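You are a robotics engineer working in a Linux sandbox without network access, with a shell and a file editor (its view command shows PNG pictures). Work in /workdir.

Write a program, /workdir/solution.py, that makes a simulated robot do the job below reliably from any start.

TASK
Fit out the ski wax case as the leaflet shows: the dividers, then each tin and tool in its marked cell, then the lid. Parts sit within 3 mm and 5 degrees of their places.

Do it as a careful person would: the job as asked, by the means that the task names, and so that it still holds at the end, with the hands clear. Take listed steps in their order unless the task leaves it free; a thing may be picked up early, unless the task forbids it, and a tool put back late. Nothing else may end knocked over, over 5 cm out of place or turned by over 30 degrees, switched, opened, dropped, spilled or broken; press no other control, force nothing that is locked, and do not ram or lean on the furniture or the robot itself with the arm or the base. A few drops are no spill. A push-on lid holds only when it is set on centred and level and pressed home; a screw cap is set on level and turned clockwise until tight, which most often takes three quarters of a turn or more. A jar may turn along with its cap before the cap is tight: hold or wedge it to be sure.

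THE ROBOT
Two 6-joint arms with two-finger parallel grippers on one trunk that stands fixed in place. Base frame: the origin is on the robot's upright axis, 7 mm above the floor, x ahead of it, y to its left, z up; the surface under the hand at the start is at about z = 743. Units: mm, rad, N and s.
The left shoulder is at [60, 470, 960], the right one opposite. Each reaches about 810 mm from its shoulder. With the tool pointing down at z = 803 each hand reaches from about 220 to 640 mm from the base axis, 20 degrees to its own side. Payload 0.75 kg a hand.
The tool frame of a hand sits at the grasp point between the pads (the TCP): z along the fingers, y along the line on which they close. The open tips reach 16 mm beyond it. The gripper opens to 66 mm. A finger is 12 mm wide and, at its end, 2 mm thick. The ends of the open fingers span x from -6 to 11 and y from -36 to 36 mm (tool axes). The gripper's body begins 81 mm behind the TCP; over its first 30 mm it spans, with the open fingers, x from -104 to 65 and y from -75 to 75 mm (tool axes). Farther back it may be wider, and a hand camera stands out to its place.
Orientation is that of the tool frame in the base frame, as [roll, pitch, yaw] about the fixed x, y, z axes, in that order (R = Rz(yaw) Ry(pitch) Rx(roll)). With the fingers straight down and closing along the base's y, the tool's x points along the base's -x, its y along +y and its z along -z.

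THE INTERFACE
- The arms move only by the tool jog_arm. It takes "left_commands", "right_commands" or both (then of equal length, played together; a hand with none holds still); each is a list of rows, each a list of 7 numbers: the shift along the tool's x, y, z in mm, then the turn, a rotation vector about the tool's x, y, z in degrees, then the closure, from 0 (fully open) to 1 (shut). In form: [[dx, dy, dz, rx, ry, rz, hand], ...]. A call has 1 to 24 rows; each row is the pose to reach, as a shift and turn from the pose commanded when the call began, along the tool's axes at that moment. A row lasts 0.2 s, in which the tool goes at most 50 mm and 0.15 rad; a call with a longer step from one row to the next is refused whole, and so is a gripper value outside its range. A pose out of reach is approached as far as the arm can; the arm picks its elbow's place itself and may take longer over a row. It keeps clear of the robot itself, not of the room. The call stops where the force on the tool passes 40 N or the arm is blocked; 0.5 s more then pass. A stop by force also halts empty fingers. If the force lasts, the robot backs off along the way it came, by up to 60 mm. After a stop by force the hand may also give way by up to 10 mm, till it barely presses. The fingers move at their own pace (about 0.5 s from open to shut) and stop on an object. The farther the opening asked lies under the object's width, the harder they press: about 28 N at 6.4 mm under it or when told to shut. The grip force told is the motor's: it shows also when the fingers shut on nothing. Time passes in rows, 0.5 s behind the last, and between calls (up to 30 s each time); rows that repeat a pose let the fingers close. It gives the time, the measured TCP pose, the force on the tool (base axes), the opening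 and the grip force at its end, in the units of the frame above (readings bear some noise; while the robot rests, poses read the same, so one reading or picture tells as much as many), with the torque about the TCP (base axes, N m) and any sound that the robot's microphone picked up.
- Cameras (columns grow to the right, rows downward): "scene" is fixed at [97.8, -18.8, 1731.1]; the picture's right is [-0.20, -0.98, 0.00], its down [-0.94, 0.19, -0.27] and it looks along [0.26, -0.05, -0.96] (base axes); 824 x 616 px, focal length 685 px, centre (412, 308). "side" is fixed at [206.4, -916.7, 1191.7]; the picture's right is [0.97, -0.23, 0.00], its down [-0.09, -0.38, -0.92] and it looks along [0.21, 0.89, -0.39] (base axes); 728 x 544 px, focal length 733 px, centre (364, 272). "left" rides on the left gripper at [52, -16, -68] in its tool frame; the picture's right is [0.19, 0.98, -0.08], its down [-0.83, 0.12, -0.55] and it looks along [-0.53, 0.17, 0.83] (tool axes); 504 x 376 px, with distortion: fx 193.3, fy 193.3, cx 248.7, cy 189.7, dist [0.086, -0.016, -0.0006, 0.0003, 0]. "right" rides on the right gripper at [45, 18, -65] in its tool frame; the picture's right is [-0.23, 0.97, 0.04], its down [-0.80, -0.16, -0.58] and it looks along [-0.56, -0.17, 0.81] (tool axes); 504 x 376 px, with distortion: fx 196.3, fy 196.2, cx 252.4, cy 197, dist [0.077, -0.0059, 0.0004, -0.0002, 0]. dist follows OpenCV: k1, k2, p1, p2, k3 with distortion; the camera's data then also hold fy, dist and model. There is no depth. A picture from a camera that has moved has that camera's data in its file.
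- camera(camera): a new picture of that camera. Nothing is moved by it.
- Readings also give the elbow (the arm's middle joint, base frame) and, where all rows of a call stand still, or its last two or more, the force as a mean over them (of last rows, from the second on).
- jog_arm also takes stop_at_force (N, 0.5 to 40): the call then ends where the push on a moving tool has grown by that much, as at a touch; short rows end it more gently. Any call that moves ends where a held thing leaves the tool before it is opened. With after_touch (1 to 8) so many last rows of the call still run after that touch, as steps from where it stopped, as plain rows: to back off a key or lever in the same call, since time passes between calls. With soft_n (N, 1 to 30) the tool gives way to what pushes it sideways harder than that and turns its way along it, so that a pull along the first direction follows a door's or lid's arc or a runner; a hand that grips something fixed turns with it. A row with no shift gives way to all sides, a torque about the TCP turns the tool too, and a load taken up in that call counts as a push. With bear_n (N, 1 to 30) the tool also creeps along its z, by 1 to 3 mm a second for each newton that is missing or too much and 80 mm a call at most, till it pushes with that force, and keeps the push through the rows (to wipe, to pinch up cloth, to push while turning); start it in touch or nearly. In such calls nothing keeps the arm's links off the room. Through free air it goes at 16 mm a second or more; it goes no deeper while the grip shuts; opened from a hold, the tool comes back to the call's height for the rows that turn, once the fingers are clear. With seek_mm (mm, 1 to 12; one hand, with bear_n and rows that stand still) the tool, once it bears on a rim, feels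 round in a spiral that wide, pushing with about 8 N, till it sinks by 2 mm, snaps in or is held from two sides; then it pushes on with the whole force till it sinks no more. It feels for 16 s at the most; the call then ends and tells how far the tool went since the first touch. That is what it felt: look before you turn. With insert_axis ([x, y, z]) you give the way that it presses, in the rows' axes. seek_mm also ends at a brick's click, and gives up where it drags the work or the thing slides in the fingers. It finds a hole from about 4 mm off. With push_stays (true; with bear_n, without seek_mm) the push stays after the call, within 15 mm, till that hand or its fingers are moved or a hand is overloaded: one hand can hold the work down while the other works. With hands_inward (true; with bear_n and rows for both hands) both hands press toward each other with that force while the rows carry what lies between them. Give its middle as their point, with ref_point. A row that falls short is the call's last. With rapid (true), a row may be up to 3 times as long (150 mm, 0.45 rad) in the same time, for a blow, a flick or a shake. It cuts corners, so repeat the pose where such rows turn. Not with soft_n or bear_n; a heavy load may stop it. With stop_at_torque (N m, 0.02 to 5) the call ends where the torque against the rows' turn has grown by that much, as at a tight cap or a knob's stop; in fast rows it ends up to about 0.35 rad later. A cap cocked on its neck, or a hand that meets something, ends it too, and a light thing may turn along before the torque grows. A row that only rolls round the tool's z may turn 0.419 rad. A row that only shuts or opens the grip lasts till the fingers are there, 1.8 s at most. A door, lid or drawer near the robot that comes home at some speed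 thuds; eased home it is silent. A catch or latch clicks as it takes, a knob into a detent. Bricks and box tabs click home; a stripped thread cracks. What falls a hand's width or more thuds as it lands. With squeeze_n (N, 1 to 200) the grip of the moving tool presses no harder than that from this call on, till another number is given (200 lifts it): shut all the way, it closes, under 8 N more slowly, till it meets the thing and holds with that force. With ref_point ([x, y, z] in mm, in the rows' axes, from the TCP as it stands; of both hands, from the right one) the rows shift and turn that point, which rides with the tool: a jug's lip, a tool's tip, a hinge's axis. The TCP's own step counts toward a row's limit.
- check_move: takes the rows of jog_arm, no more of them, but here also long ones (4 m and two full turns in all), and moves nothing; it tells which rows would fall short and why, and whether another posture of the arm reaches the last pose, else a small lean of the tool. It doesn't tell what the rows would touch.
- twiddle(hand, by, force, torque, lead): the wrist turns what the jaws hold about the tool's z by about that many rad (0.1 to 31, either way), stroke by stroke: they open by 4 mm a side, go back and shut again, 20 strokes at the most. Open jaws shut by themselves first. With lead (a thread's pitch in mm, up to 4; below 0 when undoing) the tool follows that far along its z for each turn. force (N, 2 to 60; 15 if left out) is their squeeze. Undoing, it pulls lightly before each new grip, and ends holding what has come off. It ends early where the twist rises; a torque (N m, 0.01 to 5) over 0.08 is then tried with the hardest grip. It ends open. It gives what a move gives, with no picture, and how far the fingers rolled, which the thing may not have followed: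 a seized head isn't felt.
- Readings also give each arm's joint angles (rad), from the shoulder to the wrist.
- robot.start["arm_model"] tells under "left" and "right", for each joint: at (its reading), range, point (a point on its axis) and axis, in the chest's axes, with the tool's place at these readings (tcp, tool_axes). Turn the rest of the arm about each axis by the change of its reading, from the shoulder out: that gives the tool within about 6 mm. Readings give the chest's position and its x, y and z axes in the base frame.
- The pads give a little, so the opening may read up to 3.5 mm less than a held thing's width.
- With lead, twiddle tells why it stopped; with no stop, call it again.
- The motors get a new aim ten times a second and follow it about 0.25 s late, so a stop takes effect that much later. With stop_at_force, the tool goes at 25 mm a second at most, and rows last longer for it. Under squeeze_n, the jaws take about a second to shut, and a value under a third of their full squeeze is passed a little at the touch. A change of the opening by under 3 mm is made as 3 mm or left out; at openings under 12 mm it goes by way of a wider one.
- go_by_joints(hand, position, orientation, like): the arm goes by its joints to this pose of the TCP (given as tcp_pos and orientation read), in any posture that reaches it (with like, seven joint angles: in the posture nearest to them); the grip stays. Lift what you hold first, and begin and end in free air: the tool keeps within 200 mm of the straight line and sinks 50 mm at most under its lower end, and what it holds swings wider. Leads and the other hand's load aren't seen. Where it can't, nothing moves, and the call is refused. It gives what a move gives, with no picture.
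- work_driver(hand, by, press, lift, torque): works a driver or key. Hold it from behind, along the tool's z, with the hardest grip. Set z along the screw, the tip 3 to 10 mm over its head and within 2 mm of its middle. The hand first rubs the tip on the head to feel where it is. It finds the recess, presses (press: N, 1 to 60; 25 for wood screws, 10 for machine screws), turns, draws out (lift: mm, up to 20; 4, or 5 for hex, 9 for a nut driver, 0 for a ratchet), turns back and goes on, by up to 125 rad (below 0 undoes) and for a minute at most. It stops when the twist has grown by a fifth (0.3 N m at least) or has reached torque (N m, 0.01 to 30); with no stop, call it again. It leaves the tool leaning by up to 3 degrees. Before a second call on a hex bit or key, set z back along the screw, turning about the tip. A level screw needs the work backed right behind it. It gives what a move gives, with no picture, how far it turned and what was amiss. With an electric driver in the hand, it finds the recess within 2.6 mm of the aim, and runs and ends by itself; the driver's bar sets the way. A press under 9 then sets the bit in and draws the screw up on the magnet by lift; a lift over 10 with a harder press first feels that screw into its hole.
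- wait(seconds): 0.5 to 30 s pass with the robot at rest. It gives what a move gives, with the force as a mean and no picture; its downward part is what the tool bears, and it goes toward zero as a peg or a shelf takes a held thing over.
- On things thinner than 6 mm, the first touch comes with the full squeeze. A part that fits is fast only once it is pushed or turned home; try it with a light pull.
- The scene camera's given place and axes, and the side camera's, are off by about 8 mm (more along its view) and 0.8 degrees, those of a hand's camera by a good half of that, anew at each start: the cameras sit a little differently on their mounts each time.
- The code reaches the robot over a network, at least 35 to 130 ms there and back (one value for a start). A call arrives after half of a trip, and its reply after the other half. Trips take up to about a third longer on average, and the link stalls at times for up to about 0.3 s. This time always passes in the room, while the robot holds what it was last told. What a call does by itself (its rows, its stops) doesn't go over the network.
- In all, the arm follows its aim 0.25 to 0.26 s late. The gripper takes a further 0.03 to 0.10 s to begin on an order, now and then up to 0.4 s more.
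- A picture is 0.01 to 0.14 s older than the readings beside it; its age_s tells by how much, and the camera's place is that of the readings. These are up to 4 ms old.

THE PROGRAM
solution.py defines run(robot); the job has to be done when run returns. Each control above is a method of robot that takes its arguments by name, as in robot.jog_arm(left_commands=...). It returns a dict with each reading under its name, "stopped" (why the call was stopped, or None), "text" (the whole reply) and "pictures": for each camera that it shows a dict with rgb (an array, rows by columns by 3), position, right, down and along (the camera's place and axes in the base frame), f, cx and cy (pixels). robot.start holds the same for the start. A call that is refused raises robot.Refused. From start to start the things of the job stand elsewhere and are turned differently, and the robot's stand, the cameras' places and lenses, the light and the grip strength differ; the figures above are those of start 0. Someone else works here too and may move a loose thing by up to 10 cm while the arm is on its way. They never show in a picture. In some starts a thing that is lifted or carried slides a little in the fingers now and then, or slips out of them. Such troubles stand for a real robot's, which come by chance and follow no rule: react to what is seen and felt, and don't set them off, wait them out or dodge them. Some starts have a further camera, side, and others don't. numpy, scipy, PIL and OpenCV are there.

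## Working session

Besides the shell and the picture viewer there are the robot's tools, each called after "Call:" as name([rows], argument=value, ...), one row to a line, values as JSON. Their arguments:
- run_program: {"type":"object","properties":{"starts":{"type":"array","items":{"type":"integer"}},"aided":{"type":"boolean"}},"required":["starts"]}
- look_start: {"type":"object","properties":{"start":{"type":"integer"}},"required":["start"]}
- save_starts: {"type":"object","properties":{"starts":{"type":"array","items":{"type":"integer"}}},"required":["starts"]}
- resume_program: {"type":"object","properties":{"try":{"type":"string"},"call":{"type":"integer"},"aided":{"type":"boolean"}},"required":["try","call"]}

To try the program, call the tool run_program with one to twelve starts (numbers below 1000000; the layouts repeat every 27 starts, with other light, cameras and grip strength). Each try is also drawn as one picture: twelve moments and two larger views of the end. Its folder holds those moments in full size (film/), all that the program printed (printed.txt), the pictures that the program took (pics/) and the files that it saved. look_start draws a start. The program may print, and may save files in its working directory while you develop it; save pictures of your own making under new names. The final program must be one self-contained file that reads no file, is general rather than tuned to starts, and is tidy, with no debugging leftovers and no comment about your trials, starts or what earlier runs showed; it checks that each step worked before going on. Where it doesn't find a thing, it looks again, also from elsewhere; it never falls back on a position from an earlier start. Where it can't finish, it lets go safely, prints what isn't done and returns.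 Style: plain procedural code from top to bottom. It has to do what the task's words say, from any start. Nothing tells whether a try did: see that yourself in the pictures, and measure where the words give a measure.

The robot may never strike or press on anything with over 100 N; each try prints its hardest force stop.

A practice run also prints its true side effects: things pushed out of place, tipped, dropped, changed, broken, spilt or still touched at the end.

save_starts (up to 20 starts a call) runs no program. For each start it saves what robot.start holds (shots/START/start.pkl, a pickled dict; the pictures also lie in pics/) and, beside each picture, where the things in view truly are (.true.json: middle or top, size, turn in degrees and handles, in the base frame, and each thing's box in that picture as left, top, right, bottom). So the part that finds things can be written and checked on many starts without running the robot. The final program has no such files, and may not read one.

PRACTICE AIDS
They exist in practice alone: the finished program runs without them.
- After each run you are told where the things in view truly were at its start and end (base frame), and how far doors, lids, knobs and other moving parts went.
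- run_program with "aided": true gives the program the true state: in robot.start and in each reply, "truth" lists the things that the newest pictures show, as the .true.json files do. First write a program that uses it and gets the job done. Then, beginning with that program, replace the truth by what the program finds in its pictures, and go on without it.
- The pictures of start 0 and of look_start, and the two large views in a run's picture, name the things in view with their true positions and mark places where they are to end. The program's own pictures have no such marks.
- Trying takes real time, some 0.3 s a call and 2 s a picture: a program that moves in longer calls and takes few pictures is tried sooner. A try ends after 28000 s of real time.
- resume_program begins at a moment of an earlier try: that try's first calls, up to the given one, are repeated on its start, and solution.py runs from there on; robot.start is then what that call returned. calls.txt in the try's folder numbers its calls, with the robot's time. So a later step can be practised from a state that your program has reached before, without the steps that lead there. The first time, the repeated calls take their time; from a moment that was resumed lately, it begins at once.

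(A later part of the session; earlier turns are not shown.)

View /workdir/v/a.png

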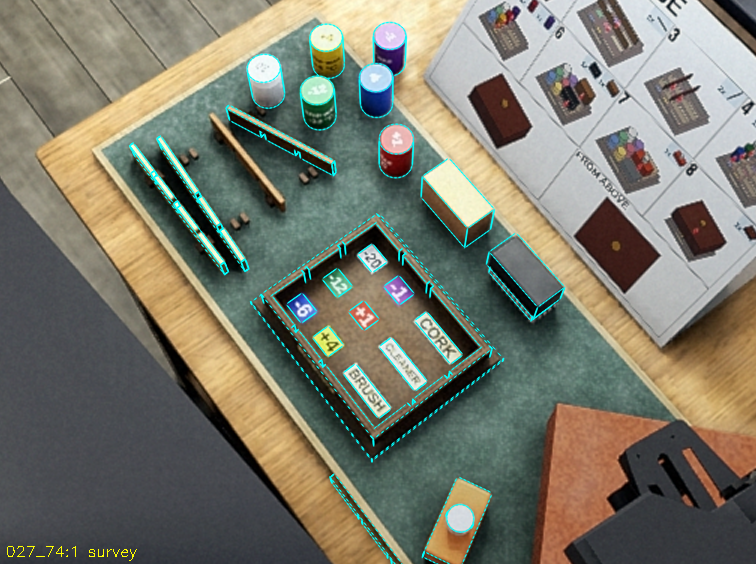

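```bash
cd /workdir && cat dev/lib.py dev/show.py dev/ed.py; sed -n 100,215p src/b_vision.py
```

```text
import glob,sys,time
from common import *
for f in sorted(glob.glob('/workdir/src/[a-y]_*.py')): exec(compile(open(f).read(),f,'exec'))
np.set_printoptions(suppress=True,precision=3,linewidth=200)
def draw(view,things,sc=2,crop=None,col=(0,255,255)):
    im=cv2.resize(view['rgb'].astype('u1'),None,fx=sc,fy=sc,interpolation=cv2.INTER_CUBIC)
    for t in things:
        _,px,n,_=visible_edges(view,t,[o for o in things if o is not t])
        for p,m in zip((px+.5)*sc-.5,n):
            d=m[::-1]*[1,-1]*1.5;cv2.line(im,((p-d)*16).astype(int),((p+d)*16).astype(int),t.get('col',col),1,cv2.LINE_AA,4)
    if crop is not None:
        c=(project(view,np.array(crop[0],float))*sc).astype(int);w,h=crop[1:];im=np.pad(im,((h,h),(w,w),(0,0)));c=np.clip(c,0,[im.shape[1]-2*w,im.shape[0]-2*h]);im=im[c[1]+h//2:c[1]+h//2+h,c[0]+w//2:c[0]+w//2+w]
    return im
def read_pose(reply, name):
    T = shift(*reply[name + '_tcp_pos']);T[:3, :3] = Rotation.from_euler('xyz', reply[name + '_orientation']).as_matrix();return T
def loadpic(f):
    c=json.load(open(f[:-3]+'json'));c['rgb']=cv2.imread(f)[...,::-1].copy();return c
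TN={'long divider':'long divider','short divider':'short divider','brush':'black ski brush','cork':'waxing cork','flask':'orange cleaner flask','lid':'wax case lid','case':'ski wax case','board':'green project board',**{c+' tin':c+' wax tin' for c in TIN_CELLS}}
def loadjob(s):
    job,v,hv=pickle.load(open(f"/workdir/dev/job{s}.pkl","rb"));upg(job)
    for w in hv+[v]: w['rgb']=w['rgb'].astype('f')
    return job,v,hv
def trueposes(job,tr):
    tt=lambda t:shift(*t['centre'])@turn('z',t['yaw']*DEG)
    A=job['case']['T']@inv(tt([t for t in tr if t['name']=='ski wax case'][0]))
    return {n:[(A@tt(t),t['tilt']) for t in tr if t['name']==m] for n,m in TN.items()}
def setup_true(s):
    job,v,hv=loadjob(s);P=trueposes(job,truth(s))
    for p in job['parts']: p['T'],p['tilt']=P[p['name']].pop()
    al=job['parts']+[job['case'],job['board']]
    for p in job['parts']:
        p['T0']=p['T'];p['T']=fit(hv+[v],p,[o for o in al if o is not p],[2,2,.3,.002,.002,.02])
    return job,v,hv
def _f(a):
    if isinstance(a,(float,np.floating)): return '%.2f'%a
    if isinstance(a,np.ndarray) and a.ndim==1: return '['+' '.join('%.1f'%x for x in a)+']'
    if isinstance(a,(list,tuple)): return '('+' '.join(map(_f,a))+')'
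    return str(a)
def note(*a): print(*map(_f,a))
def snap(*a): pass
def loadsnap(run,n):
    job,tag,V,tr=pickle.load(open(glob.glob(f'/workdir/runs/*{run}')[-1]+f'/snap{n:03d}.pkl','rb'));upg(job);job["truth"]=tr
    for v in V: v['rgb']=cv2.imdecode(v['rgb'],1).astype('f');v['free']=cv2.imdecode(v['free'],0)
    return job,tag,V
def upg(job):
    for p in job['parts']: p.setdefault('slipped',False)
    if 'stands' not in job:
        job['stands']=dict(kind='stands',T=job['board']['T']@shift(*np.multiply([-235,-52.5,8.5],job['scale'])))
        job['leaflet']['T']=job['leaflet']['T']@shift(z=-13)
    job.setdefault('trunk',dict(kind='trunk',T=shift(z=-115)))
    if not job.get('worker'): job['worker']=job['arms'][0]
    for p in job['parts']: p.setdefault('setbacks',0)
    for a in job['arms']: a['signs']=np.array([-a['side'],1,1,-a['side'],1,-a['side']])
    set_scale(job,job['scale'])
def why(job,th):
    G,w,gc=grasps(job,th)
    for nm,T in (('start',th['T']),('seat',seat(job,th))):
        tools=(T@symmetries(th))[:,None]@G
        for arm in job['arms']:
            c=posture_cost(arm,tools);idx=np.argwhere(c<np.inf);best=None
            for s,k in idx:
                pts,m=hand_points(w[k]+6);P=apply(tools[s,k],pts)
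                r={o.get('name',o['kind']):(depth_outside(o['shape'],apply(inv(o['T']),P))-m).min() for o in others_than(job,th)+[job['board'],job['stands'],job['leaflet'],job['trunk'],dict(th,T=T,name='self')]}
                n=min(r,key=r.get)
                if not best or r[n]>best[0]: best=(r[n],n,np.arccos(-G[k][2,2])/DEG,(G[k]@PAD)[:3,3],c[s,k])
            note('   ',th['name'],nm,arm['name'],len(idx),best)
# show.py run:n,n,n ... [-raw] [-s scale] : overlay sheet -> v/a.png
from lib import *
ims=[];A=sys.argv[1:];sc=float(A[A.index('-s')+1]) if '-s' in A else 1
for a in A:
    if ':' not in a: continue
    run,ns=a.split(':')
    for n in ns.split(','):
        job,tag,V=loadsnap(run.replace('_','_start'),int(n))
        for v in V:
            im=draw(v,[] if '-raw' in A else others_than(job,None),sc,(job['board']['T'][:3,3],int(504*sc),int(376*sc)) if v['dist'] is None else None)
            ims.append(cv2.putText(np.ascontiguousarray(im),f'{run}:{n} {tag}',(5,im.shape[0]-8),0,.5,(255,255,0),1))
sheet(ims,'a',min(len(ims),int(3.1/sc)))
import glob
def F(k): return glob.glob(f'/workdir/src/{k}_*.py')[0]
def sub(k,a,b):
    s=open(F(k)).read();assert s.count(a)==1,(k,s.count(a),a);open(F(k),'w').write(s.replace(a,b))
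def put(code,after=None):
    """replace (or insert after function `after`) top-level functions"""
    import re
    for fn in re.split(r'\n\n\n(?=def )',code.strip('\n')):
        name=fn[4:fn.index('(')]
        for key,ins in ((name,0),(after,1)):
            hit=[f for f in glob.glob('/workdir/src/*.py') if f'\ndef {key}(' in open(f).read()]
            if hit: break
        s=open(hit[0]).read();a=s.index(f'\ndef {key}(')+1;m=re.search(r'\n\n\n(?=\S)|\n*\Z',s[a:]);b=a+m.start()
        open(hit[0],'w').write(s[:b]+'\n\n\n'+fn+s[b:] if ins else s[:a]+fn+s[b:]);after=name
def drop(*names):
    import re
    for key in names:
        f=[f for f in glob.glob('/workdir/src/*.py') if f'\ndef {key}(' in open(f).read()][0]
        s=open(f).read();a=s.index(f'\ndef {key}(')+1;m=re.search(r'\n\n\n(?=\S)|\n*\Z',s[a:]);open(f,'w').write(s[:a]+s[a+m.end():])
            here = (beyond > start - 5) & (beyond < end + (5 if end < 0 else 1e9))
            view['novel'][here] = np.minimum(view['novel'], 1 - np.exp(-norm(off) ** 4))[here]


def visible_edges(view, thing, others):
    """Edge samples of a thing that the view shows: points, pixels, and normals in the picture."""
    T, edges = thing['T'], thing['shape']['edges']
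    to_eye = apply(inv(T), view['T'][:3, 3]) - edges[:, :3]
    one, other = (to_eye * edges[:, 6:9]).sum(1) > 0, (to_eye * edges[:, 9:12]).sum(1) > 0
    edges = edges[np.where(edges[:, 12] > 0, one ^ other, one | other)]
    outward = edges[:, 6:9] + edges[:, 9:12]
    seen = in_sight(view, apply(T, edges[:, :3] + (thing['shape']['rounding'] + .3) * outward), [thing] + others)
    edges, outward = edges[seen], outward[seen]
    points = apply(T, edges[:, :3])
    pixels = project(view, points)
    normals = unit(project(view, apply(T, edges[:, :3] + .1 * edges[:, 3:6])) - pixels)[:, ::-1] * [1, -1]
    normals *= np.sign(((project(view, apply(T, edges[:, :3] + .1 * outward)) - pixels) * normals).sum(1) + 1e-9)[:, None]
    return points, pixels, normals, edges


def edge_profiles(view, thing, others, reach):
    """Edge strength along each sample's normal (in half pixels), and how the sample moves with the thing."""
    points, pixels, normals, edges = visible_edges(view, thing, others)
    across = pixels[:, None] + normals[:, None] * np.arange(-reach, reach + .1, .5)[:, None]
    spacing = np.minimum(.2 * edges[:, 13] * view['focal'][0] / norm(points - view['T'][:3, 3]), 1.7)
    along = (normals[:, ::-1] * [1, -1] * spacing[:, None])[:, None]
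    profiles = np.array([sample(view['rgb'], across + k * along) for k in (-1, 0, 1)])
    slopes = 2 * gaussian_filter1d(profiles, 1.3, axis=2, order=1)
    slope = np.maximum(norm(slopes.mean(0)) - gaussian_filter1d(norm(slopes - slopes.mean(0)).mean(0), 2, axis=1), .01)
    slope *= is_free(view, across) * (128 / (gaussian_filter1d(profiles[1].max(2), 8, axis=1) + 20)) ** .5
    by_shift = np.stack([((project(view, points + .1 * e) - pixels) * normals).sum(1) * 10 for e in (X, Y, Z)], 1)
    return slope, np.c_[by_shift, np.cross(points - thing['T'][:3, 3], by_shift)], edges


def all_profiles(views, thing, others, reach):
    return [np.concatenate(part) for part in zip(*[edge_profiles(view, thing, others, reach) for view in views])]


def saturate(slope):
    return slope / (slope + 12)


def fit(views, thing, others, spread, axes=np.eye(3)):
    """The pose near the thing's own at which its edges best meet those in the views.

    spread tells how far it may be off: three shifts and three turns, along the given axes."""
    basis = np.kron(np.eye(2), axes) * spread
    start = thing['T']
    slope, moves, _ = all_profiles(views, thing, others, 24)
    if len(slope) < 8:
        return start
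    rng = np.random.default_rng(0)
    some = rng.permutation(len(slope))[:300]
    strength, moves = saturate(slope[some]), 2 * moves[some] @ basis
    width = np.percentile(norm(moves), 80)
    rarity = (np.maximum(unit(moves) @ unit(moves).T, 0) ** 2).sum(1).clip(4) ** -.5
    strength *= (rarity / rarity.mean())[:, None]
    tries, radius = rng.normal(size=(1200, 6)) * np.linspace(0, 1.4, 1200)[:, None] ** .5, 1
    while True:
        table = gaussian_filter1d(strength, max(.8, width * radius / 6), axis=1)
        index = np.clip(48.5 + tries @ moves.T, 0, 96).astype(int)
        score = table[np.arange(len(some)), index].mean(1) - .004 * (tries ** 2).sum(1)
        best = tries[np.argsort(-score)[:12]]
        radius *= .5
        if radius * width < .6:
            break
        tries = np.r_[best, np.repeat(best, 40, 0) + rng.normal(size=(480, 6)) * radius * .7]
    x = best[0]
    for reach in (3, 2.5, 2):
        slope, moves, _ = all_profiles(views, dict(thing, T=nudged(start, basis @ x)), others, reach)
        rows, steps = np.arange(len(slope)), np.arange(-reach, reach + .1, .5)
        peaks = (slope[:, 1:-1] >= slope[:, :-2]) & (slope[:, 1:-1] > slope[:, 2:]) & (slope.min(1) > 0)[:, None]
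        k = (peaks * saturate(slope[:, 1:-1]) * np.exp(-(steps[1:-1] / reach) ** 2)).argmax(1) + 1
        a, b, c = slope[rows, k - 1], slope[rows, k], slope[rows, k + 1]
        offset = steps[k] + np.clip(.25 * (a - c) / (a - 2 * b + c - 1e-9), -.5, .5)
        J, step = moves @ basis, np.zeros(6)
        for soft in (1, .6, .4, .4):
            weight = peaks[rows, k - 1] * saturate(b) ** 2 / (1 + ((offset - J @ step) / soft) ** 2) * 4
            step = np.linalg.solve(J.T * weight @ J + np.eye(6), J.T @ (weight * offset) - x)
        x = x + step
    return nudged(start, basis @ x)


def colour_match(views, thing, others):
    """The share of the thing's visible faces that has its colours, and the share of its near side in sight."""
    T, shape, total, seen, agreeing = thing['T'], thing['shape'], 1e-6, 1e-9, 0
    points, normals = apply(T, shape['faces'][:, :3]), shape['faces'][:, 3:] @ T[:3, :3].T
    for view in views:
        facing = (unit(view['T'][:3, 3] - points) * normals).sum(1)
        front, facing = (facing > .1) & (shape['colours'] != 'any'), np.minimum(facing, .35)
        total += facing[front].sum()
        front[front] = in_sight(view, (points + .3 * normals)[front], [thing] + others)
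        seen += facing[front].sum()
        for colour in set(shape['colours'][front]):
            these = front & (shape['colours'] == colour)
            pixels = project(view, points[these])
            like = likeness(sample(view['rgb'], pixels), colour or thing['colour'], normals[these, 2].clip(0, 1))
            agreeing += facing[these] @ (like * (.3 + .7 * sample(view['novel'], pixels) if 'novel' in view else 1))
    return agreeing / seen, seen / total


def edge_match(views, thing, others):
    """How clearly the views show edges where the thing has them, with extra weight on its least clear sides."""
    slope, moves, _ = all_profiles(views, thing, others, 3)
    if len(slope) < 8:
        return 0
    peak = slope[:, 4:9].max(1)
    clear = np.minimum(1.4 * saturate(peak), 1) * (peak >= np.maximum(slope[:, 3], slope[:, 9]))
    sides = np.maximum(unit(moves[:, :3]) @ np.c_[thing['T'][:3, :3], -thing['T'][:3, :3]], 0) ** 4
    return .6 * clear.mean() + .4 * np.sort((clear @ sides + clear.mean()) / (sides.sum(0) + 1))[:2].mean()


def overflow(view, thing, others):
    """How much of the thing's colour goes on beyond its outline, on its worst side."""
    T, shape, worst = thing['T'], thing['shape'], 0
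    for side in np.r_[np.eye(3), -np.eye(3)]:
```

```bash
cd /workdir && cat src/c_arms.py src/e_plan.py
```

```text
# ---------------------------------------------------------------- the arms

LOWER = np.array([-3.0, -1.7, .45, -2.2, .25, -2.95])
UPPER = np.array([3.0, 1.19, 2.7, 2.2, 2.1, 2.95])
UPPER_ARM, ELBOW_SET, FOREARM, HAND = np.hypot(59.55, 300), np.arctan2(59.55, 300), 300, 199.8
OPEN, SHOULDER_HEIGHT = 66, 205
# A finger's cross-sections from the tip up: z, the span in x, and the span in y outward from its pad.
FINGER_SECTIONS = [(16, (-2, 9), (0, 2.5)), (-5, (-10.5, 15), (0, 11)), (-38, (-12, 25), (1, 24)),
                   (-52, (-14, 25), (1, 27)), (-81, (-20, 15), (1, 27))]
FINGER = np.concatenate([grid(xs, ys, [z]) for z, xs, ys in FINGER_SECTIONS])
# The rest of the hand as boxes in the tool frame: rail, camera, the block opposite it, and the wrist.
HAND_BOXES = [((-25, 25), (-76, 76), (-112, -80)), ((30, 70), (-30, 30), (-90, -58)),
              ((-106, -20), (-30, 30), (-150, -80)), ((-50, 60), (-45, 45), (-230, -110))]
HAND_BALLS = np.array([[0, 0, -150, 58], [0, 0, -100, 55], [0, 0, -50, 55], [0, 0, -8, 42], [0, 50, -96, 38],
                       [0, -50, -96, 38], [-68, 0, -115, 56], [52, 0, -85, 45]])
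# How far an arm may differ from its readings: base shift and turn, joint zeros, joint flex, camera shift and turn.
ARM_SPREAD = np.r_[[15] * 3, .008, .008, .02, .01, .018, .014, .04, .03, .04, [.004] * 4, [3.5] * 3, [.005] * 3]
# Where the joints begin a run-up, so that each has taken up its play in a known direction when it arrives.
RUN_UP = np.array([.004, -.008, .016, .005, -.004, .005])


def forward(q):
    q = np.moveaxis(q, -1, 0)
    return (turn('z', q[0]) @ turn('y', q[1] + ELBOW_SET) @ shift(z=UPPER_ARM) @ turn('y', q[2] - ELBOW_SET)
            @ shift(z=FOREARM) @ turn('z', q[3]) @ turn('y', q[4]) @ turn('z', q[5]) @ shift(z=HAND))


def backward(T, least_bend=0.0):
    """The joint angles for a tool pose; with least_bend, those of the nearest pose that keeps the elbow so bent."""
    x, y, z = np.moveaxis(T[..., :3, 3] - HAND * T[..., :3, 2], -1, 0)
    bend = np.arccos(np.clip((x * x + y * y + z * z - UPPER_ARM ** 2 - FOREARM ** 2) / (2 * UPPER_ARM * FOREARM), -1, 1))
    able = np.maximum(bend, least_bend)
    lean = np.arctan2(np.hypot(x, y), z) - np.arctan2(FOREARM * np.sin(able), UPPER_ARM + FOREARM * np.cos(able))
    W = turn('y', -lean - able) @ turn('z', -np.arctan2(y, x)) @ T
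    return np.stack([np.arctan2(y, x), lean - ELBOW_SET, bend + ELBOW_SET, np.arctan2(W[..., 1, 2], W[..., 0, 2]),
                     np.arccos(np.clip(W[..., 2, 2], -1, 1)), np.arctan2(W[..., 2, 1], -W[..., 2, 0])], -1)


def weight_torque(q):
    """What the arm's own weight puts on each joint, in N m."""
    q = np.moveaxis(q, -1, 0)
    s, c = np.sin(q[1] + q[2]), np.cos(q[1] + q[2])
    elbow = 3.68 * s + .71 * (c * np.cos(q[3]) * np.sin(q[4]) + s * np.cos(q[4]))
    return np.stack([0 * s, elbow + 6.3 * np.sin(q[1] + ELBOW_SET), elbow, -.71 * s * np.sin(q[3]) * np.sin(q[4]),
                     .71 * (s * np.cos(q[3]) * np.cos(q[4]) + c * np.sin(q[4])), 0 * s], -1)


def joint_error(arm, q):
    return arm['errors'][6:12] + np.r_[0, arm['errors'][12:16], 0] * weight_torque(q)


def tool_pose(arm, q=None):
    """Where the tool truly is at these joint readings."""
    q = arm['q'] if q is None else q
    return arm['base'] @ twist(arm['errors'][:6]) @ forward(q + joint_error(arm, q))


def joints_for(arm, T):
    q = backward(inv(arm['base'] @ twist(arm['errors'][:6])) @ T, LOWER[2] - ELBOW_SET - .03)
    return q - joint_error(arm, q - joint_error(arm, q))


def joint_room(q):
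    return np.minimum(q - LOWER, UPPER - q).min(-1)


def camera_mount(arm):
    return nudged(arm['mount'], arm['errors'][16:])


def make_arm(start, name, side):
    tool = shift(*start[name + '_tcp_pos'])
    tool[:3, :3] = Rotation.from_euler('xyz', start[name + '_orientation']).as_matrix()
    return dict(name=name, side=side, shoulder=shift(*np.add(start['chest position'], [60, 470 * side, 0])),
                signs=np.array([-side, 1, 1, -side, 1, -side]), mount=inv(tool) @ camera_pose(start['pictures'][name]),
                errors=np.zeros(len(ARM_SPREAD)), gains=np.ones(3), opening=OPEN, held=None, parked=False)


def take_readings(job, reply):
    """Notes each arm's state. The joint angles tell the tool's turn best, the TCP reading its place."""
    for arm in job['arms']:
        T = forward(np.delete(reply[arm['name'] + '_joint angles'], 2) * arm['signs'])
        T[:3, 3] = reply[arm['name'] + '_tcp_pos'] - arm['shoulder'][:3, 3]
        arm['q'], arm['width'] = backward(T), reply[arm['name'] + '_gripper_width']
        arm['force'] = np.array(reply[arm['name'] + '_contact_force'])  #DBG
        if arm['held']:
            arm['held']['T'] = tool_pose(arm) @ arm['hold']
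    return reply['stopped']


def go_by_joints(job, arm, q):
    """A move by the joints, after which the commanded pose is known afresh. False if it can't be made."""
    if joint_room(q) < -.02:
        return False
    T = arm['shoulder'] @ forward(q)
    try:
        reply = job['robot'].go_by_joints(hand=arm['name'], position=T[:3, 3].tolist(),
                                          orientation=Rotation.from_matrix(T[:3, :3]).as_euler('xyz').tolist(),
                                          like=np.insert(q * arm['signs'], 2, 0).tolist())
    except job['robot'].Refused:
        note('REFUSED go_by_joints')  #DBG
        return False
    arm['command'] = np.array(q)
    return not take_readings(job, reply)


def send(job, arm, commands):
    """Plays joint commands as rows. False if the robot refused or stopped them."""
    rows = [arm['command']]
    for q in commands:
        step = untwist(inv(forward(rows[-1])) @ forward(q))
        rows += list(np.linspace(rows[-1], q, int(max(norm(step[:3]) / 45, norm(step[3:]) / .135)) + 2)[1:])
    arm['parked'] = False
    for k in range(1, len(rows), 24):
        steps = untwist(inv(forward(arm['command'])) @ forward(np.array(rows[k:k + 24]))) / np.repeat([1, DEG], 3)
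        steps = np.c_[steps, np.full(len(steps), np.clip(1 - arm['opening'] / OPEN, 0, 1))]
        try:
            stopped = take_readings(job, job['robot'].jog_arm(**{arm['name'] + '_commands': steps.tolist()}))
        except job['robot'].Refused:
            note('REFUSED jog_arm')  #DBG
            return False
        if stopped:
            arm['command'] = arm['q']
            go_by_joints(job, arm, np.clip(joints_for(arm, shift(z=15) @ tool_pose(arm)), LOWER, UPPER))
            return False
        arm['command'] = rows[k:k + 24][-1]
    return True


def friction(q):
    """How far each joint rests from its command under the arm's weight, and its play to either side of that."""
    load = weight_torque(q)
    return (-([0, 3.5, 0, 0, 0, 0] + [0, 2.8, 1.8, 0, 0, 0] * load) / 1000,
            ([2.7, 8, 8, 2.5, 4.5, 2.5] + [0, 1.7, 0, 0, 0, 0] * load) / 1000)


def follow(job, arm, path):
    """Takes the joints along a path, with each command led by what the joint loses to weight and friction."""
    lead, last, commands = arm['command'] - arm['q'], arm['q'], []
    for q in np.clip(path, LOWER - .03, UPPER + .03):
        sag, play = friction(q)
        missing = sag + np.sign(q - last) * play - lead
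        lead = lead + missing * np.minimum(abs(q - last) / np.where(missing * (q - last) > 0, .003, .04), 1)
        commands.append(np.clip(q + lead, LOWER - .045, UPPER + .03))
        last = q
    return send(job, arm, commands)


def line(A, B, step):
    """Poses from after A up to B, at most step mm apart."""
    v = np.r_[B[:3, 3] - A[:3, 3], untwist(B @ inv(A))[3:]]
    count = int(max(norm(v[:3]), 300 * norm(v[3:])) / step) + 1
    return np.array([nudged(A, v * k / count) for k in range(1, count + 1)])


def move(job, arm, T, step=20, within=None):
    """A straight move; with within, it is repeated until the tool is that near its aim sideways."""
    for _ in range(6 if within else 1):
        if not follow(job, arm, joints_for(arm, line(tool_pose(arm), T, step))):
            return False
        miss, askew = tool_pose(arm)[:3, 3] - T[:3, 3], untwist(tool_pose(arm) @ inv(T))[3:]
        note('   move', within, miss, askew / DEG)  #DBG
        if not within or norm(miss) > 15 or norm(np.r_[miss * [1, 1, .3], askew * [20, 20, 60]]) < within:
            break
    return True


def dip(job, arm, distance):
    """Goes a little way straight down by the joints, with the lead that they have now."""
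    return go_by_joints(job, arm, arm['command'] - arm['q'] + joints_for(arm, shift(z=-distance) @ tool_pose(arm)))


def set_fingers(job, arm, opening):
    arm['opening'] = opening
    return send(job, arm, [arm['command']] * 2)


def hand_view(job, arm):
    picture = job['robot'].camera(camera=arm['name'])['pictures'][arm['name']]
    view = placed_hand_view(arm, picture, arm['q'])
    if not other_arm(job, arm)['parked']:
        mask_arm(view, other_arm(job, arm))
    return view


def placed_hand_view(arm, picture, q):
    view = make_view(picture, tool_pose(arm, q) @ camera_mount(arm), arm['gains'])
    for side in (-1, 1):
        mask_out(view, apply(tool_pose(arm, q), (FINGER + Y * arm['width'] / 2) * [1, side, 1]))
    return view


def scene_view(job):
    view = make_view(job['robot'].camera(camera='scene')['pictures']['scene'], job['scene pose'], job['scene gains'])
    for arm in job['arms']:
        mask_arm(view, arm)
    return view


def other_arm(job, arm):
    return job['arms'][arm is job['arms'][0]]


def joint_places(arm, q):
    """Where the shoulder, elbow and wrist are."""
    elbow = arm['base'] @ turn('z', q[0]) @ turn('y', q[1] + ELBOW_SET) @ shift(z=UPPER_ARM)
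    return [T[:3, 3] for T in (arm['base'], elbow, tool_pose(arm, q) @ shift(z=-HAND))]


def mask_arm(view, arm):
    T = tool_pose(arm)
    joints = [grid(*[(-45, 45)] * 3) + place for place in joint_places(arm, arm['q'])]
    bodies = [apply(T, grid(*span)) for span in HAND_BOXES] + [np.vstack(joints[:2]), np.vstack(joints[1:])]
    bodies += [apply(T, (FINGER + Y * arm['width'] / 2) * [1, side, 1]) for side in (-1, 1)]
    if arm['held'] and arm['parked']:
        bodies.append(apply(arm['held']['T'], arm['held']['shape']['corners']))
    for corners in bodies:
        if apply(inv(view['T']), corners)[:, 2].min() > 10:
            mask_out(view, corners, 9 if view['dist'] is None else 4)


def arms_apart(arm, q, other, other_q):
    """About how far apart the two arms are in these postures."""
    def spheres(arm, q):
        shoulder, elbow, wrist = joint_places(arm, q)
        return np.r_[np.linspace(shoulder, elbow, 5), np.linspace(elbow, wrist, 7), apply(tool_pose(arm, q), HAND_BALLS[:, :3])]
    radii = np.r_[[52] * 12, HAND_BALLS[:, 3]]
    return (norm(spheres(arm, q)[:, None] - spheres(other, other_q)) - radii - radii[:, None]).min()


def looking_poses(arm, target, distances, slants, ahead):
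    """Tool poses from which the hand's camera sees the target between the fingers, that far off their direction."""
    around, eye = np.arange(0, 360, 30) * DEG, camera_mount(arm)[:3, 3]
    side, slant, distance, roll = grid(around, slants, distances, around).T
    return (shift(*target) @ turn('z', side) @ turn('y', slant) @ shift(z=distance) @ turn('z', roll)
            @ turn('y', np.pi + ahead) @ turn('x', -eye[1] / 100) @ shift(*-eye))


# ---------------------------------------------------------------- planning

PAD = shift(3.75, 0, 10)
HOVER = 75


def hand_points(opening):
    """Points over the hand's surface in the tool frame, and the room that each should keep."""
    rings = FINGER.reshape(-1, 4, 3)[:, [0, 1, 3, 2]]
    rings = np.concatenate([np.linspace(*rings[:2], 6, endpoint=False), np.linspace(*rings[1:3], 8), rings[3:]])
    finger = np.linspace(rings, np.roll(rings, 1, 1), 3, endpoint=False).reshape(-1, 3) + Y * opening / 2
    body = np.concatenate([grid(*[np.linspace(a, b, int((b - a) / 25) + 2) for a, b in span]) for span in HAND_BOXES])
    return np.r_[finger, finger * [1, -1, 1], body], np.r_[np.zeros(2 * len(finger)), np.full(len(body), 5)]


def room(job, points, margins, things):
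    """The least distance from the points to the table, the fixtures and the things, up to 30 mm."""
    least = min((points[:, 2] - margins).min() - TABLE * job['scale'], 30)
    for thing in things + [job[kind] for kind in FIXTURES]:
        local = apply(inv(thing['T']), points)
        near = (abs(local) < thing['shape']['half'] + 30).all(1)
        if near.any():
            least = min(least, (depth_outside(thing['shape'], local[near]) - margins[near]).min())
    return least


def symmetries(thing):
    return turn('z', np.arange(0, 360, dict(tin=15, long=360).get(thing['kind'], 180)) * DEG)


def nearest_twin(thing, T, like):
    """Of the poses in which the thing looks as it does at T, the one that is turned least from the other pose."""
    return min(T @ symmetries(thing), key=lambda twin: angle_between(twin, like))


def seat(job, thing):
    height = thing['shape']['half'][2] + (FLOOR - RIM / 2) * job['scale']
    return (job['case']['T'] @ shift(*np.multiply(thing['cell'], job['scale']), height)
            @ turn('z', (thing['kind'] == 'short') * np.pi / 2))


def grasps(job, thing):
    """Tool poses in the thing's frame, each with the width between the pads and a cost.

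    The hand may lean about the line of closing; to reach a far block, it may also stand askew to its faces.
    A fallen block may also be taken by its top and bottom."""
    around, square = grid(range(0, 180, 15), [0]), [(0, 0)]
    askew = np.r_[grid([0, -12, 12, -22, 22], [0]), grid([0], [-12, 12, -24, 24])]
    width, *choices, turns = {'long': (5, [-13, 19, -26, 32, -58, 58], [8.5], [(0, 0), (180, 0)]),
                              'short': (5, [0, -8, 8, -36, 36, -50, 50], [8.5], square),
                              'tin': (36, [0], [15, 9, 38], square),
                              'flask': (25, [0], [7.5], around),
                              'lid': (26, [0], [11, 9], around),
                              }.get(thing['kind'], (36, [0, -15, 15, -27, 27], [14, 8], askew))
    x, depth, k, lean = grid(*choices, range(len(turns)), range(-152, 153, 8)).T
    bearing, roll = np.array(turns)[k.astype(int)].T
    poses = (shift(x * job['scale'], 0, thing['shape']['half'][2] - depth) @ turn('z', bearing * DEG)
             @ turn('x', roll * DEG) @ turn('y', np.pi + lean * DEG) @ inv(PAD))
    skew, widths = (abs(bearing) + abs(roll)) * (turns is askew), np.full(len(poses), np.inf)
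    for extra in range(0, 20, 3):
        points, margins = hand_points(width * job['scale'] + extra + 2)
        tried = (widths == np.inf) & (skew >= extra)
        tried[tried] = (depth_outside(thing['shape'], apply(poses[tried], points[::2])) > margins[::2]).all(1)
        widths[tried] = width * job['scale'] + extra
    costs = (x / 40) ** 2 + np.minimum(abs(depth - depth[0]) / 8, 1) + skew / 3
    if turns is askew and thing['T'][2, 2] < .7:
        bearing, roll = grid(range(0, 360, 10), [-90, 90]).T * DEG
        poses = np.r_[poses, turn('z', bearing) @ turn('x', roll) @ inv(PAD)]
        widths, costs = np.r_[widths, np.full(len(roll), 2 * thing['shape']['half'][2])], np.r_[costs, 0 * roll]
    return poses[widths < OPEN], widths[widths < OPEN], costs[widths < OPEN]


def posture_cost(arm, poses):
    """How awkward it is to work at these tool poses and above them; infinite where the arm can't."""
    cost, slant = np.full(poses.shape[:-2], np.inf), np.arccos(np.clip(-poses[..., 2, 2], -1, 1))
    able = (slant < 70 * DEG) & (abs(poses[..., 2, 1]) < .6)
    able[able] = apply(poses[able], np.concatenate([grid(*span) for span in HAND_BOXES]))[..., 2].min(1) > 0
    q, high = joints_for(arm, poses[able]), joints_for(arm, shift(z=45) @ poses[able])
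    spare = np.minimum(joint_room(q), joint_room(high))
    strain = (np.maximum(.35 - spare, 0) / .2) ** 2 + np.interp(spare, (-.03, 0), (9, 0), left=np.inf)
    cost[able] = strain + (slant[able] / .6) ** 2 + (poses[able][:, 2, 1] / .25) ** 2 + .03 * q[:, 5] ** 2
    return cost


def finger_room(job, thing, T, width, gaps=(7, 4.5, 3)):
    """The best opening at this tool pose, with the cost of how tight it is there."""
    best = (np.inf, 0)
    for gap in gaps:
        narrow = 5 / gap ** 1.5 - 5 / gaps[0] ** 1.5
        if narrow < best[0] and width + 2 * gap < OPEN:
            points, margins = hand_points(width + 2 * gap)
            spare = room(job, apply(T, points), margins, others_than(job, thing))
            if spare > .5:
                best = min(best, (narrow + max(5 / spare ** 1.5 - .15, 0), width + 2 * gap))
    return best


def plan_carry(job, thing, goals, stops=()):
    """The first carry on the cheapest way to one of the goals; the thing may be set down at the stops. Or None.

    Each setback that the thing has had stirs the costs more, so that another hand or grasp gets its turn."""
    G, widths, grasp_costs = grasps(job, thing)
    worker, rng = job['worker'], np.random.default_rng(thing['setbacks'])
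    if worker['held']:
        G, widths, grasp_costs = np.r_[G, [inv(worker['hold'])]], np.r_[widths, worker['width']], np.r_[grasp_costs, 0]
    places = np.array([thing['T'], *goals, *stops])[:, None] @ symmetries(thing)
    costs = np.stack([[posture_cost(arm, place[:, None] @ G) for place in places] for arm in job['arms']], -1)
    costs += grasp_costs[:, None] / 2 + .4 * thing['setbacks'] * (rng.random((len(G), 2)) + rng.random(2))
    if worker['held']:
        costs[0] = np.inf
        costs[0, 0, -1, int(worker is job['arms'][1])] = 0
    is_goal, openings = np.isin(range(len(places)), range(1, len(goals) + 1)), {}
    while True:
        reach, to_go = costs.min(1), np.where(is_goal, 0, np.inf)
        for _ in range(5 if len(stops) else 1):
            onward = (reach + to_go[:, None, None])[1:]
            total = reach + onward.min(0, initial=np.inf)
            to_go = np.where(is_goal, 0, total.min((1, 2)) + 3)
        if to_go[0] == np.inf:
            return None
        place, way = 0, []
        while not is_goal[place]:
            k, arm = np.unravel_index(total[place].argmin(), total.shape[1:])
            for place in (place, 1 + onward[:, k, arm].argmin()):
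                way.append(((place, costs[place, :, k, arm].argmin(), k), arm))
        untried = {key for key, _ in way if key not in openings}
        for key in untried:
            tightness, openings[key] = finger_room(job, thing, places[key[:2]] @ G[key[2]], widths[key[2]],
                                                   (5, 3, 2) if is_goal[key[0]] else (7, 4.5, 3))
            costs[key] += tightness + (9 if is_goal[key[0]] and grasp_costs[key[2]] > 3.5 else 0)
        if not untried:
            (start, arm), (end, _) = way[:2]
            return dict(thing=thing, arm=job['arms'][arm], grasp=G[start[2]], width=widths[start[2]],
                        start=places[start[:2]], goal=places[end[:2]], release=openings[end], cost=to_go[0] - 3)


def free_stops(job, view, thing):
    """Poses on bare felt in which the thing would rest, near the middle where both arms reach."""
    half, board, spots, stops = thing['shape']['half'], job['board'], [], []
    mark_backdrop(view, board, others_than(job, None))
    taken = ((view['novel'] > .6) | (view['free'] == 0)).astype(np.float32)
    taken = cv2.morphologyEx(taken, cv2.MORPH_OPEN, np.ones((2, 2)))
    rests = [np.eye(4)] + ([] if thing['T'][2, 2] > .7 or thing['kind'] in DIVIDERS else fallen_poses(thing['kind']))
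    places = apply(board['T'], grid(np.arange(-330, 331, 15), np.arange(-135, 136, 10), [0]))
    for x, y, _ in sorted(places, key=lambda p: np.hypot(p[0] - 60, abs(p[1]) + 470)):
        if len(spots) < 16 and all(np.hypot(x - a, y - b) > 20 + 3 * len(spots) for a, b in spots):
            for rest in rests:
                size = abs(rest[:3, :3]) @ half
                turns = np.arange(0, 360 / len(symmetries(thing)) if rest[2, 2] > .9 else 360, 15) * DEG
                poses = shift(x, y, size[2]) @ turn('z', heading(board['T']) + turns)
                footprint = grid(*[np.linspace(-h - 6, h + 6, int(h / 1.5) + 6) for h in size[:2]], [-size[2]])
                poses = poses[sample(taken, project(view, apply(poses, footprint))).max(1) < .5]
                poses = poses[(abs(apply(inv(board['T']) @ poses, footprint)) < board['shape']['half'])[..., :2].all((1, 2))]
                stops += list(poses @ rest)
                if len(poses) and (x, y) not in spots:
                    spots.append((x, y))
    return stops


def travel(job, arm, T):
    """Takes the hand, and what it holds, to a pose in free air by way of a height that clears everything."""
    points, margins = hand_points(arm['width'])
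    points, margins = points[::3], margins[::3]
    if arm['held']:
        load = apply(arm['hold'], arm['held']['shape']['edges'][::3, :3])
        points, margins = np.r_[points, load], np.r_[margins, np.zeros(len(load))]
    start, goal, things = tool_pose(arm), np.clip(joints_for(arm, T), LOWER, UPPER), others_than(job, arm['held'])
    count = int(max(norm(T[:3, 3] - start[:3, 3]) / 30, abs(goal - arm['q']).max() / .11)) + 2
    direct = tool_pose(arm, np.linspace(arm['q'], goal, count + 1))
    needed = min([16] + [room(job, apply(P, points), margins, things) - 2 for P in (start, T)])
    for height in (0, 50, 80, 110, 140, 170):
        poses = shift(z=np.maximum(height - apply(direct, points)[..., 2].min(1), 0)) @ direct
        if all(room(job, apply(P, points), margins, things) >= needed for P in poses):
            break
    poses = np.concatenate([line(start, poses[0], 25), poses[1:], line(poses[-1], direct[-1], 25)])
    return follow(job, arm, joints_for(arm, poses))


def park(job, arm):
    """Takes the arm aside, out of the scene camera's view and the other arm's way."""
    if not arm['parked']:
        travel(job, arm, tool_pose(arm, parked_joints(arm)))
        arm['parked'] = go_by_joints(job, arm, parked_joints(arm))


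def aim_camera(job, arm, target, slants, dislike, other_postures):
    """Brings the hand's camera to where it sees the target, from a direction that it doesn't dislike much."""
    poses = looking_poses(arm, target, (190, 230, 280, 340, 410), np.multiply(slants, DEG), 20 * DEG)
    q, eyes = joints_for(arm, poses), (poses @ camera_mount(arm))[:, :3, 3] - target
    points, margins = hand_points(OPEN)
    costs = norm(eyes) / 100 + 2 * abs(poses[:, 2, 1]) + .05 * q[:, 5] ** 2 + dislike(unit(eyes))
    able = (joint_room(q) > .08) & (apply(poses, points[::5])[..., 2].min(1) > 95) & (costs < 10)
    for k in sorted(np.flatnonzero(able), key=lambda k: costs[k]):
        gaps = (arms_apart(arm, mine, other_arm(job, arm), theirs)
                for mine in np.linspace(q[k], arm['q'], 8) for theirs in other_postures)
        if all(gap > 20 for gap in gaps) and room(job, apply(poses[k], points), margins, others_than(job, None)) > 20:
            note('  aim_camera', arm['name'], eyes[k], costs[k])  #DBG
            arm['opening'] = OPEN
            return travel(job, arm, poses[k])
    return False


def park_both(job):
    for arm in sorted(job['arms'], key=lambda arm: arm is job['worker']):
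        park(job, arm)


def stand_by(job, arm, goal):
    """Brings the other hand's camera to where it sees the held thing go to its goal."""
    kind = arm['held']['kind']
    target = np.r_[(goal[:2, 3] + job['case']['T'][:2, 3]) / 2, 40]
    working = joints_for(arm, shift(z=np.array([0, HOVER])) @ goal @ inv(arm['hold']))

    def dislike(eyes):
        along = (eyes @ goal[:3, 0]) ** 2
        return 3 * along * (kind in DIVIDERS) + 6 * abs(along - (eyes @ goal[:3, 1]) ** 2) * (kind == 'lid')

    return aim_camera(job, other_arm(job, arm), target, (58, 68) if kind == 'lid' else (45, 58), dislike, working)


def glance(job, target, slants, side=Z):
    """A view of the target from about that side, by whichever hand gets there; as a list that may be empty."""
    for arm in sorted(job['arms'], key=lambda arm: norm(arm['base'][:3, 3] - target - 150 * side)):
        other = other_arm(job, arm)
        park(job, other)
        if aim_camera(job, arm, target, slants, lambda eyes: 10 * (1 - eyes @ side), [other['q']]):
            return [hand_view(job, arm)]
    return []


def parked_joints(arm):
    return backward(turn('z', .2 * arm['side']) @ shift(260, 0, 120) @ turn('y', np.pi))
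```

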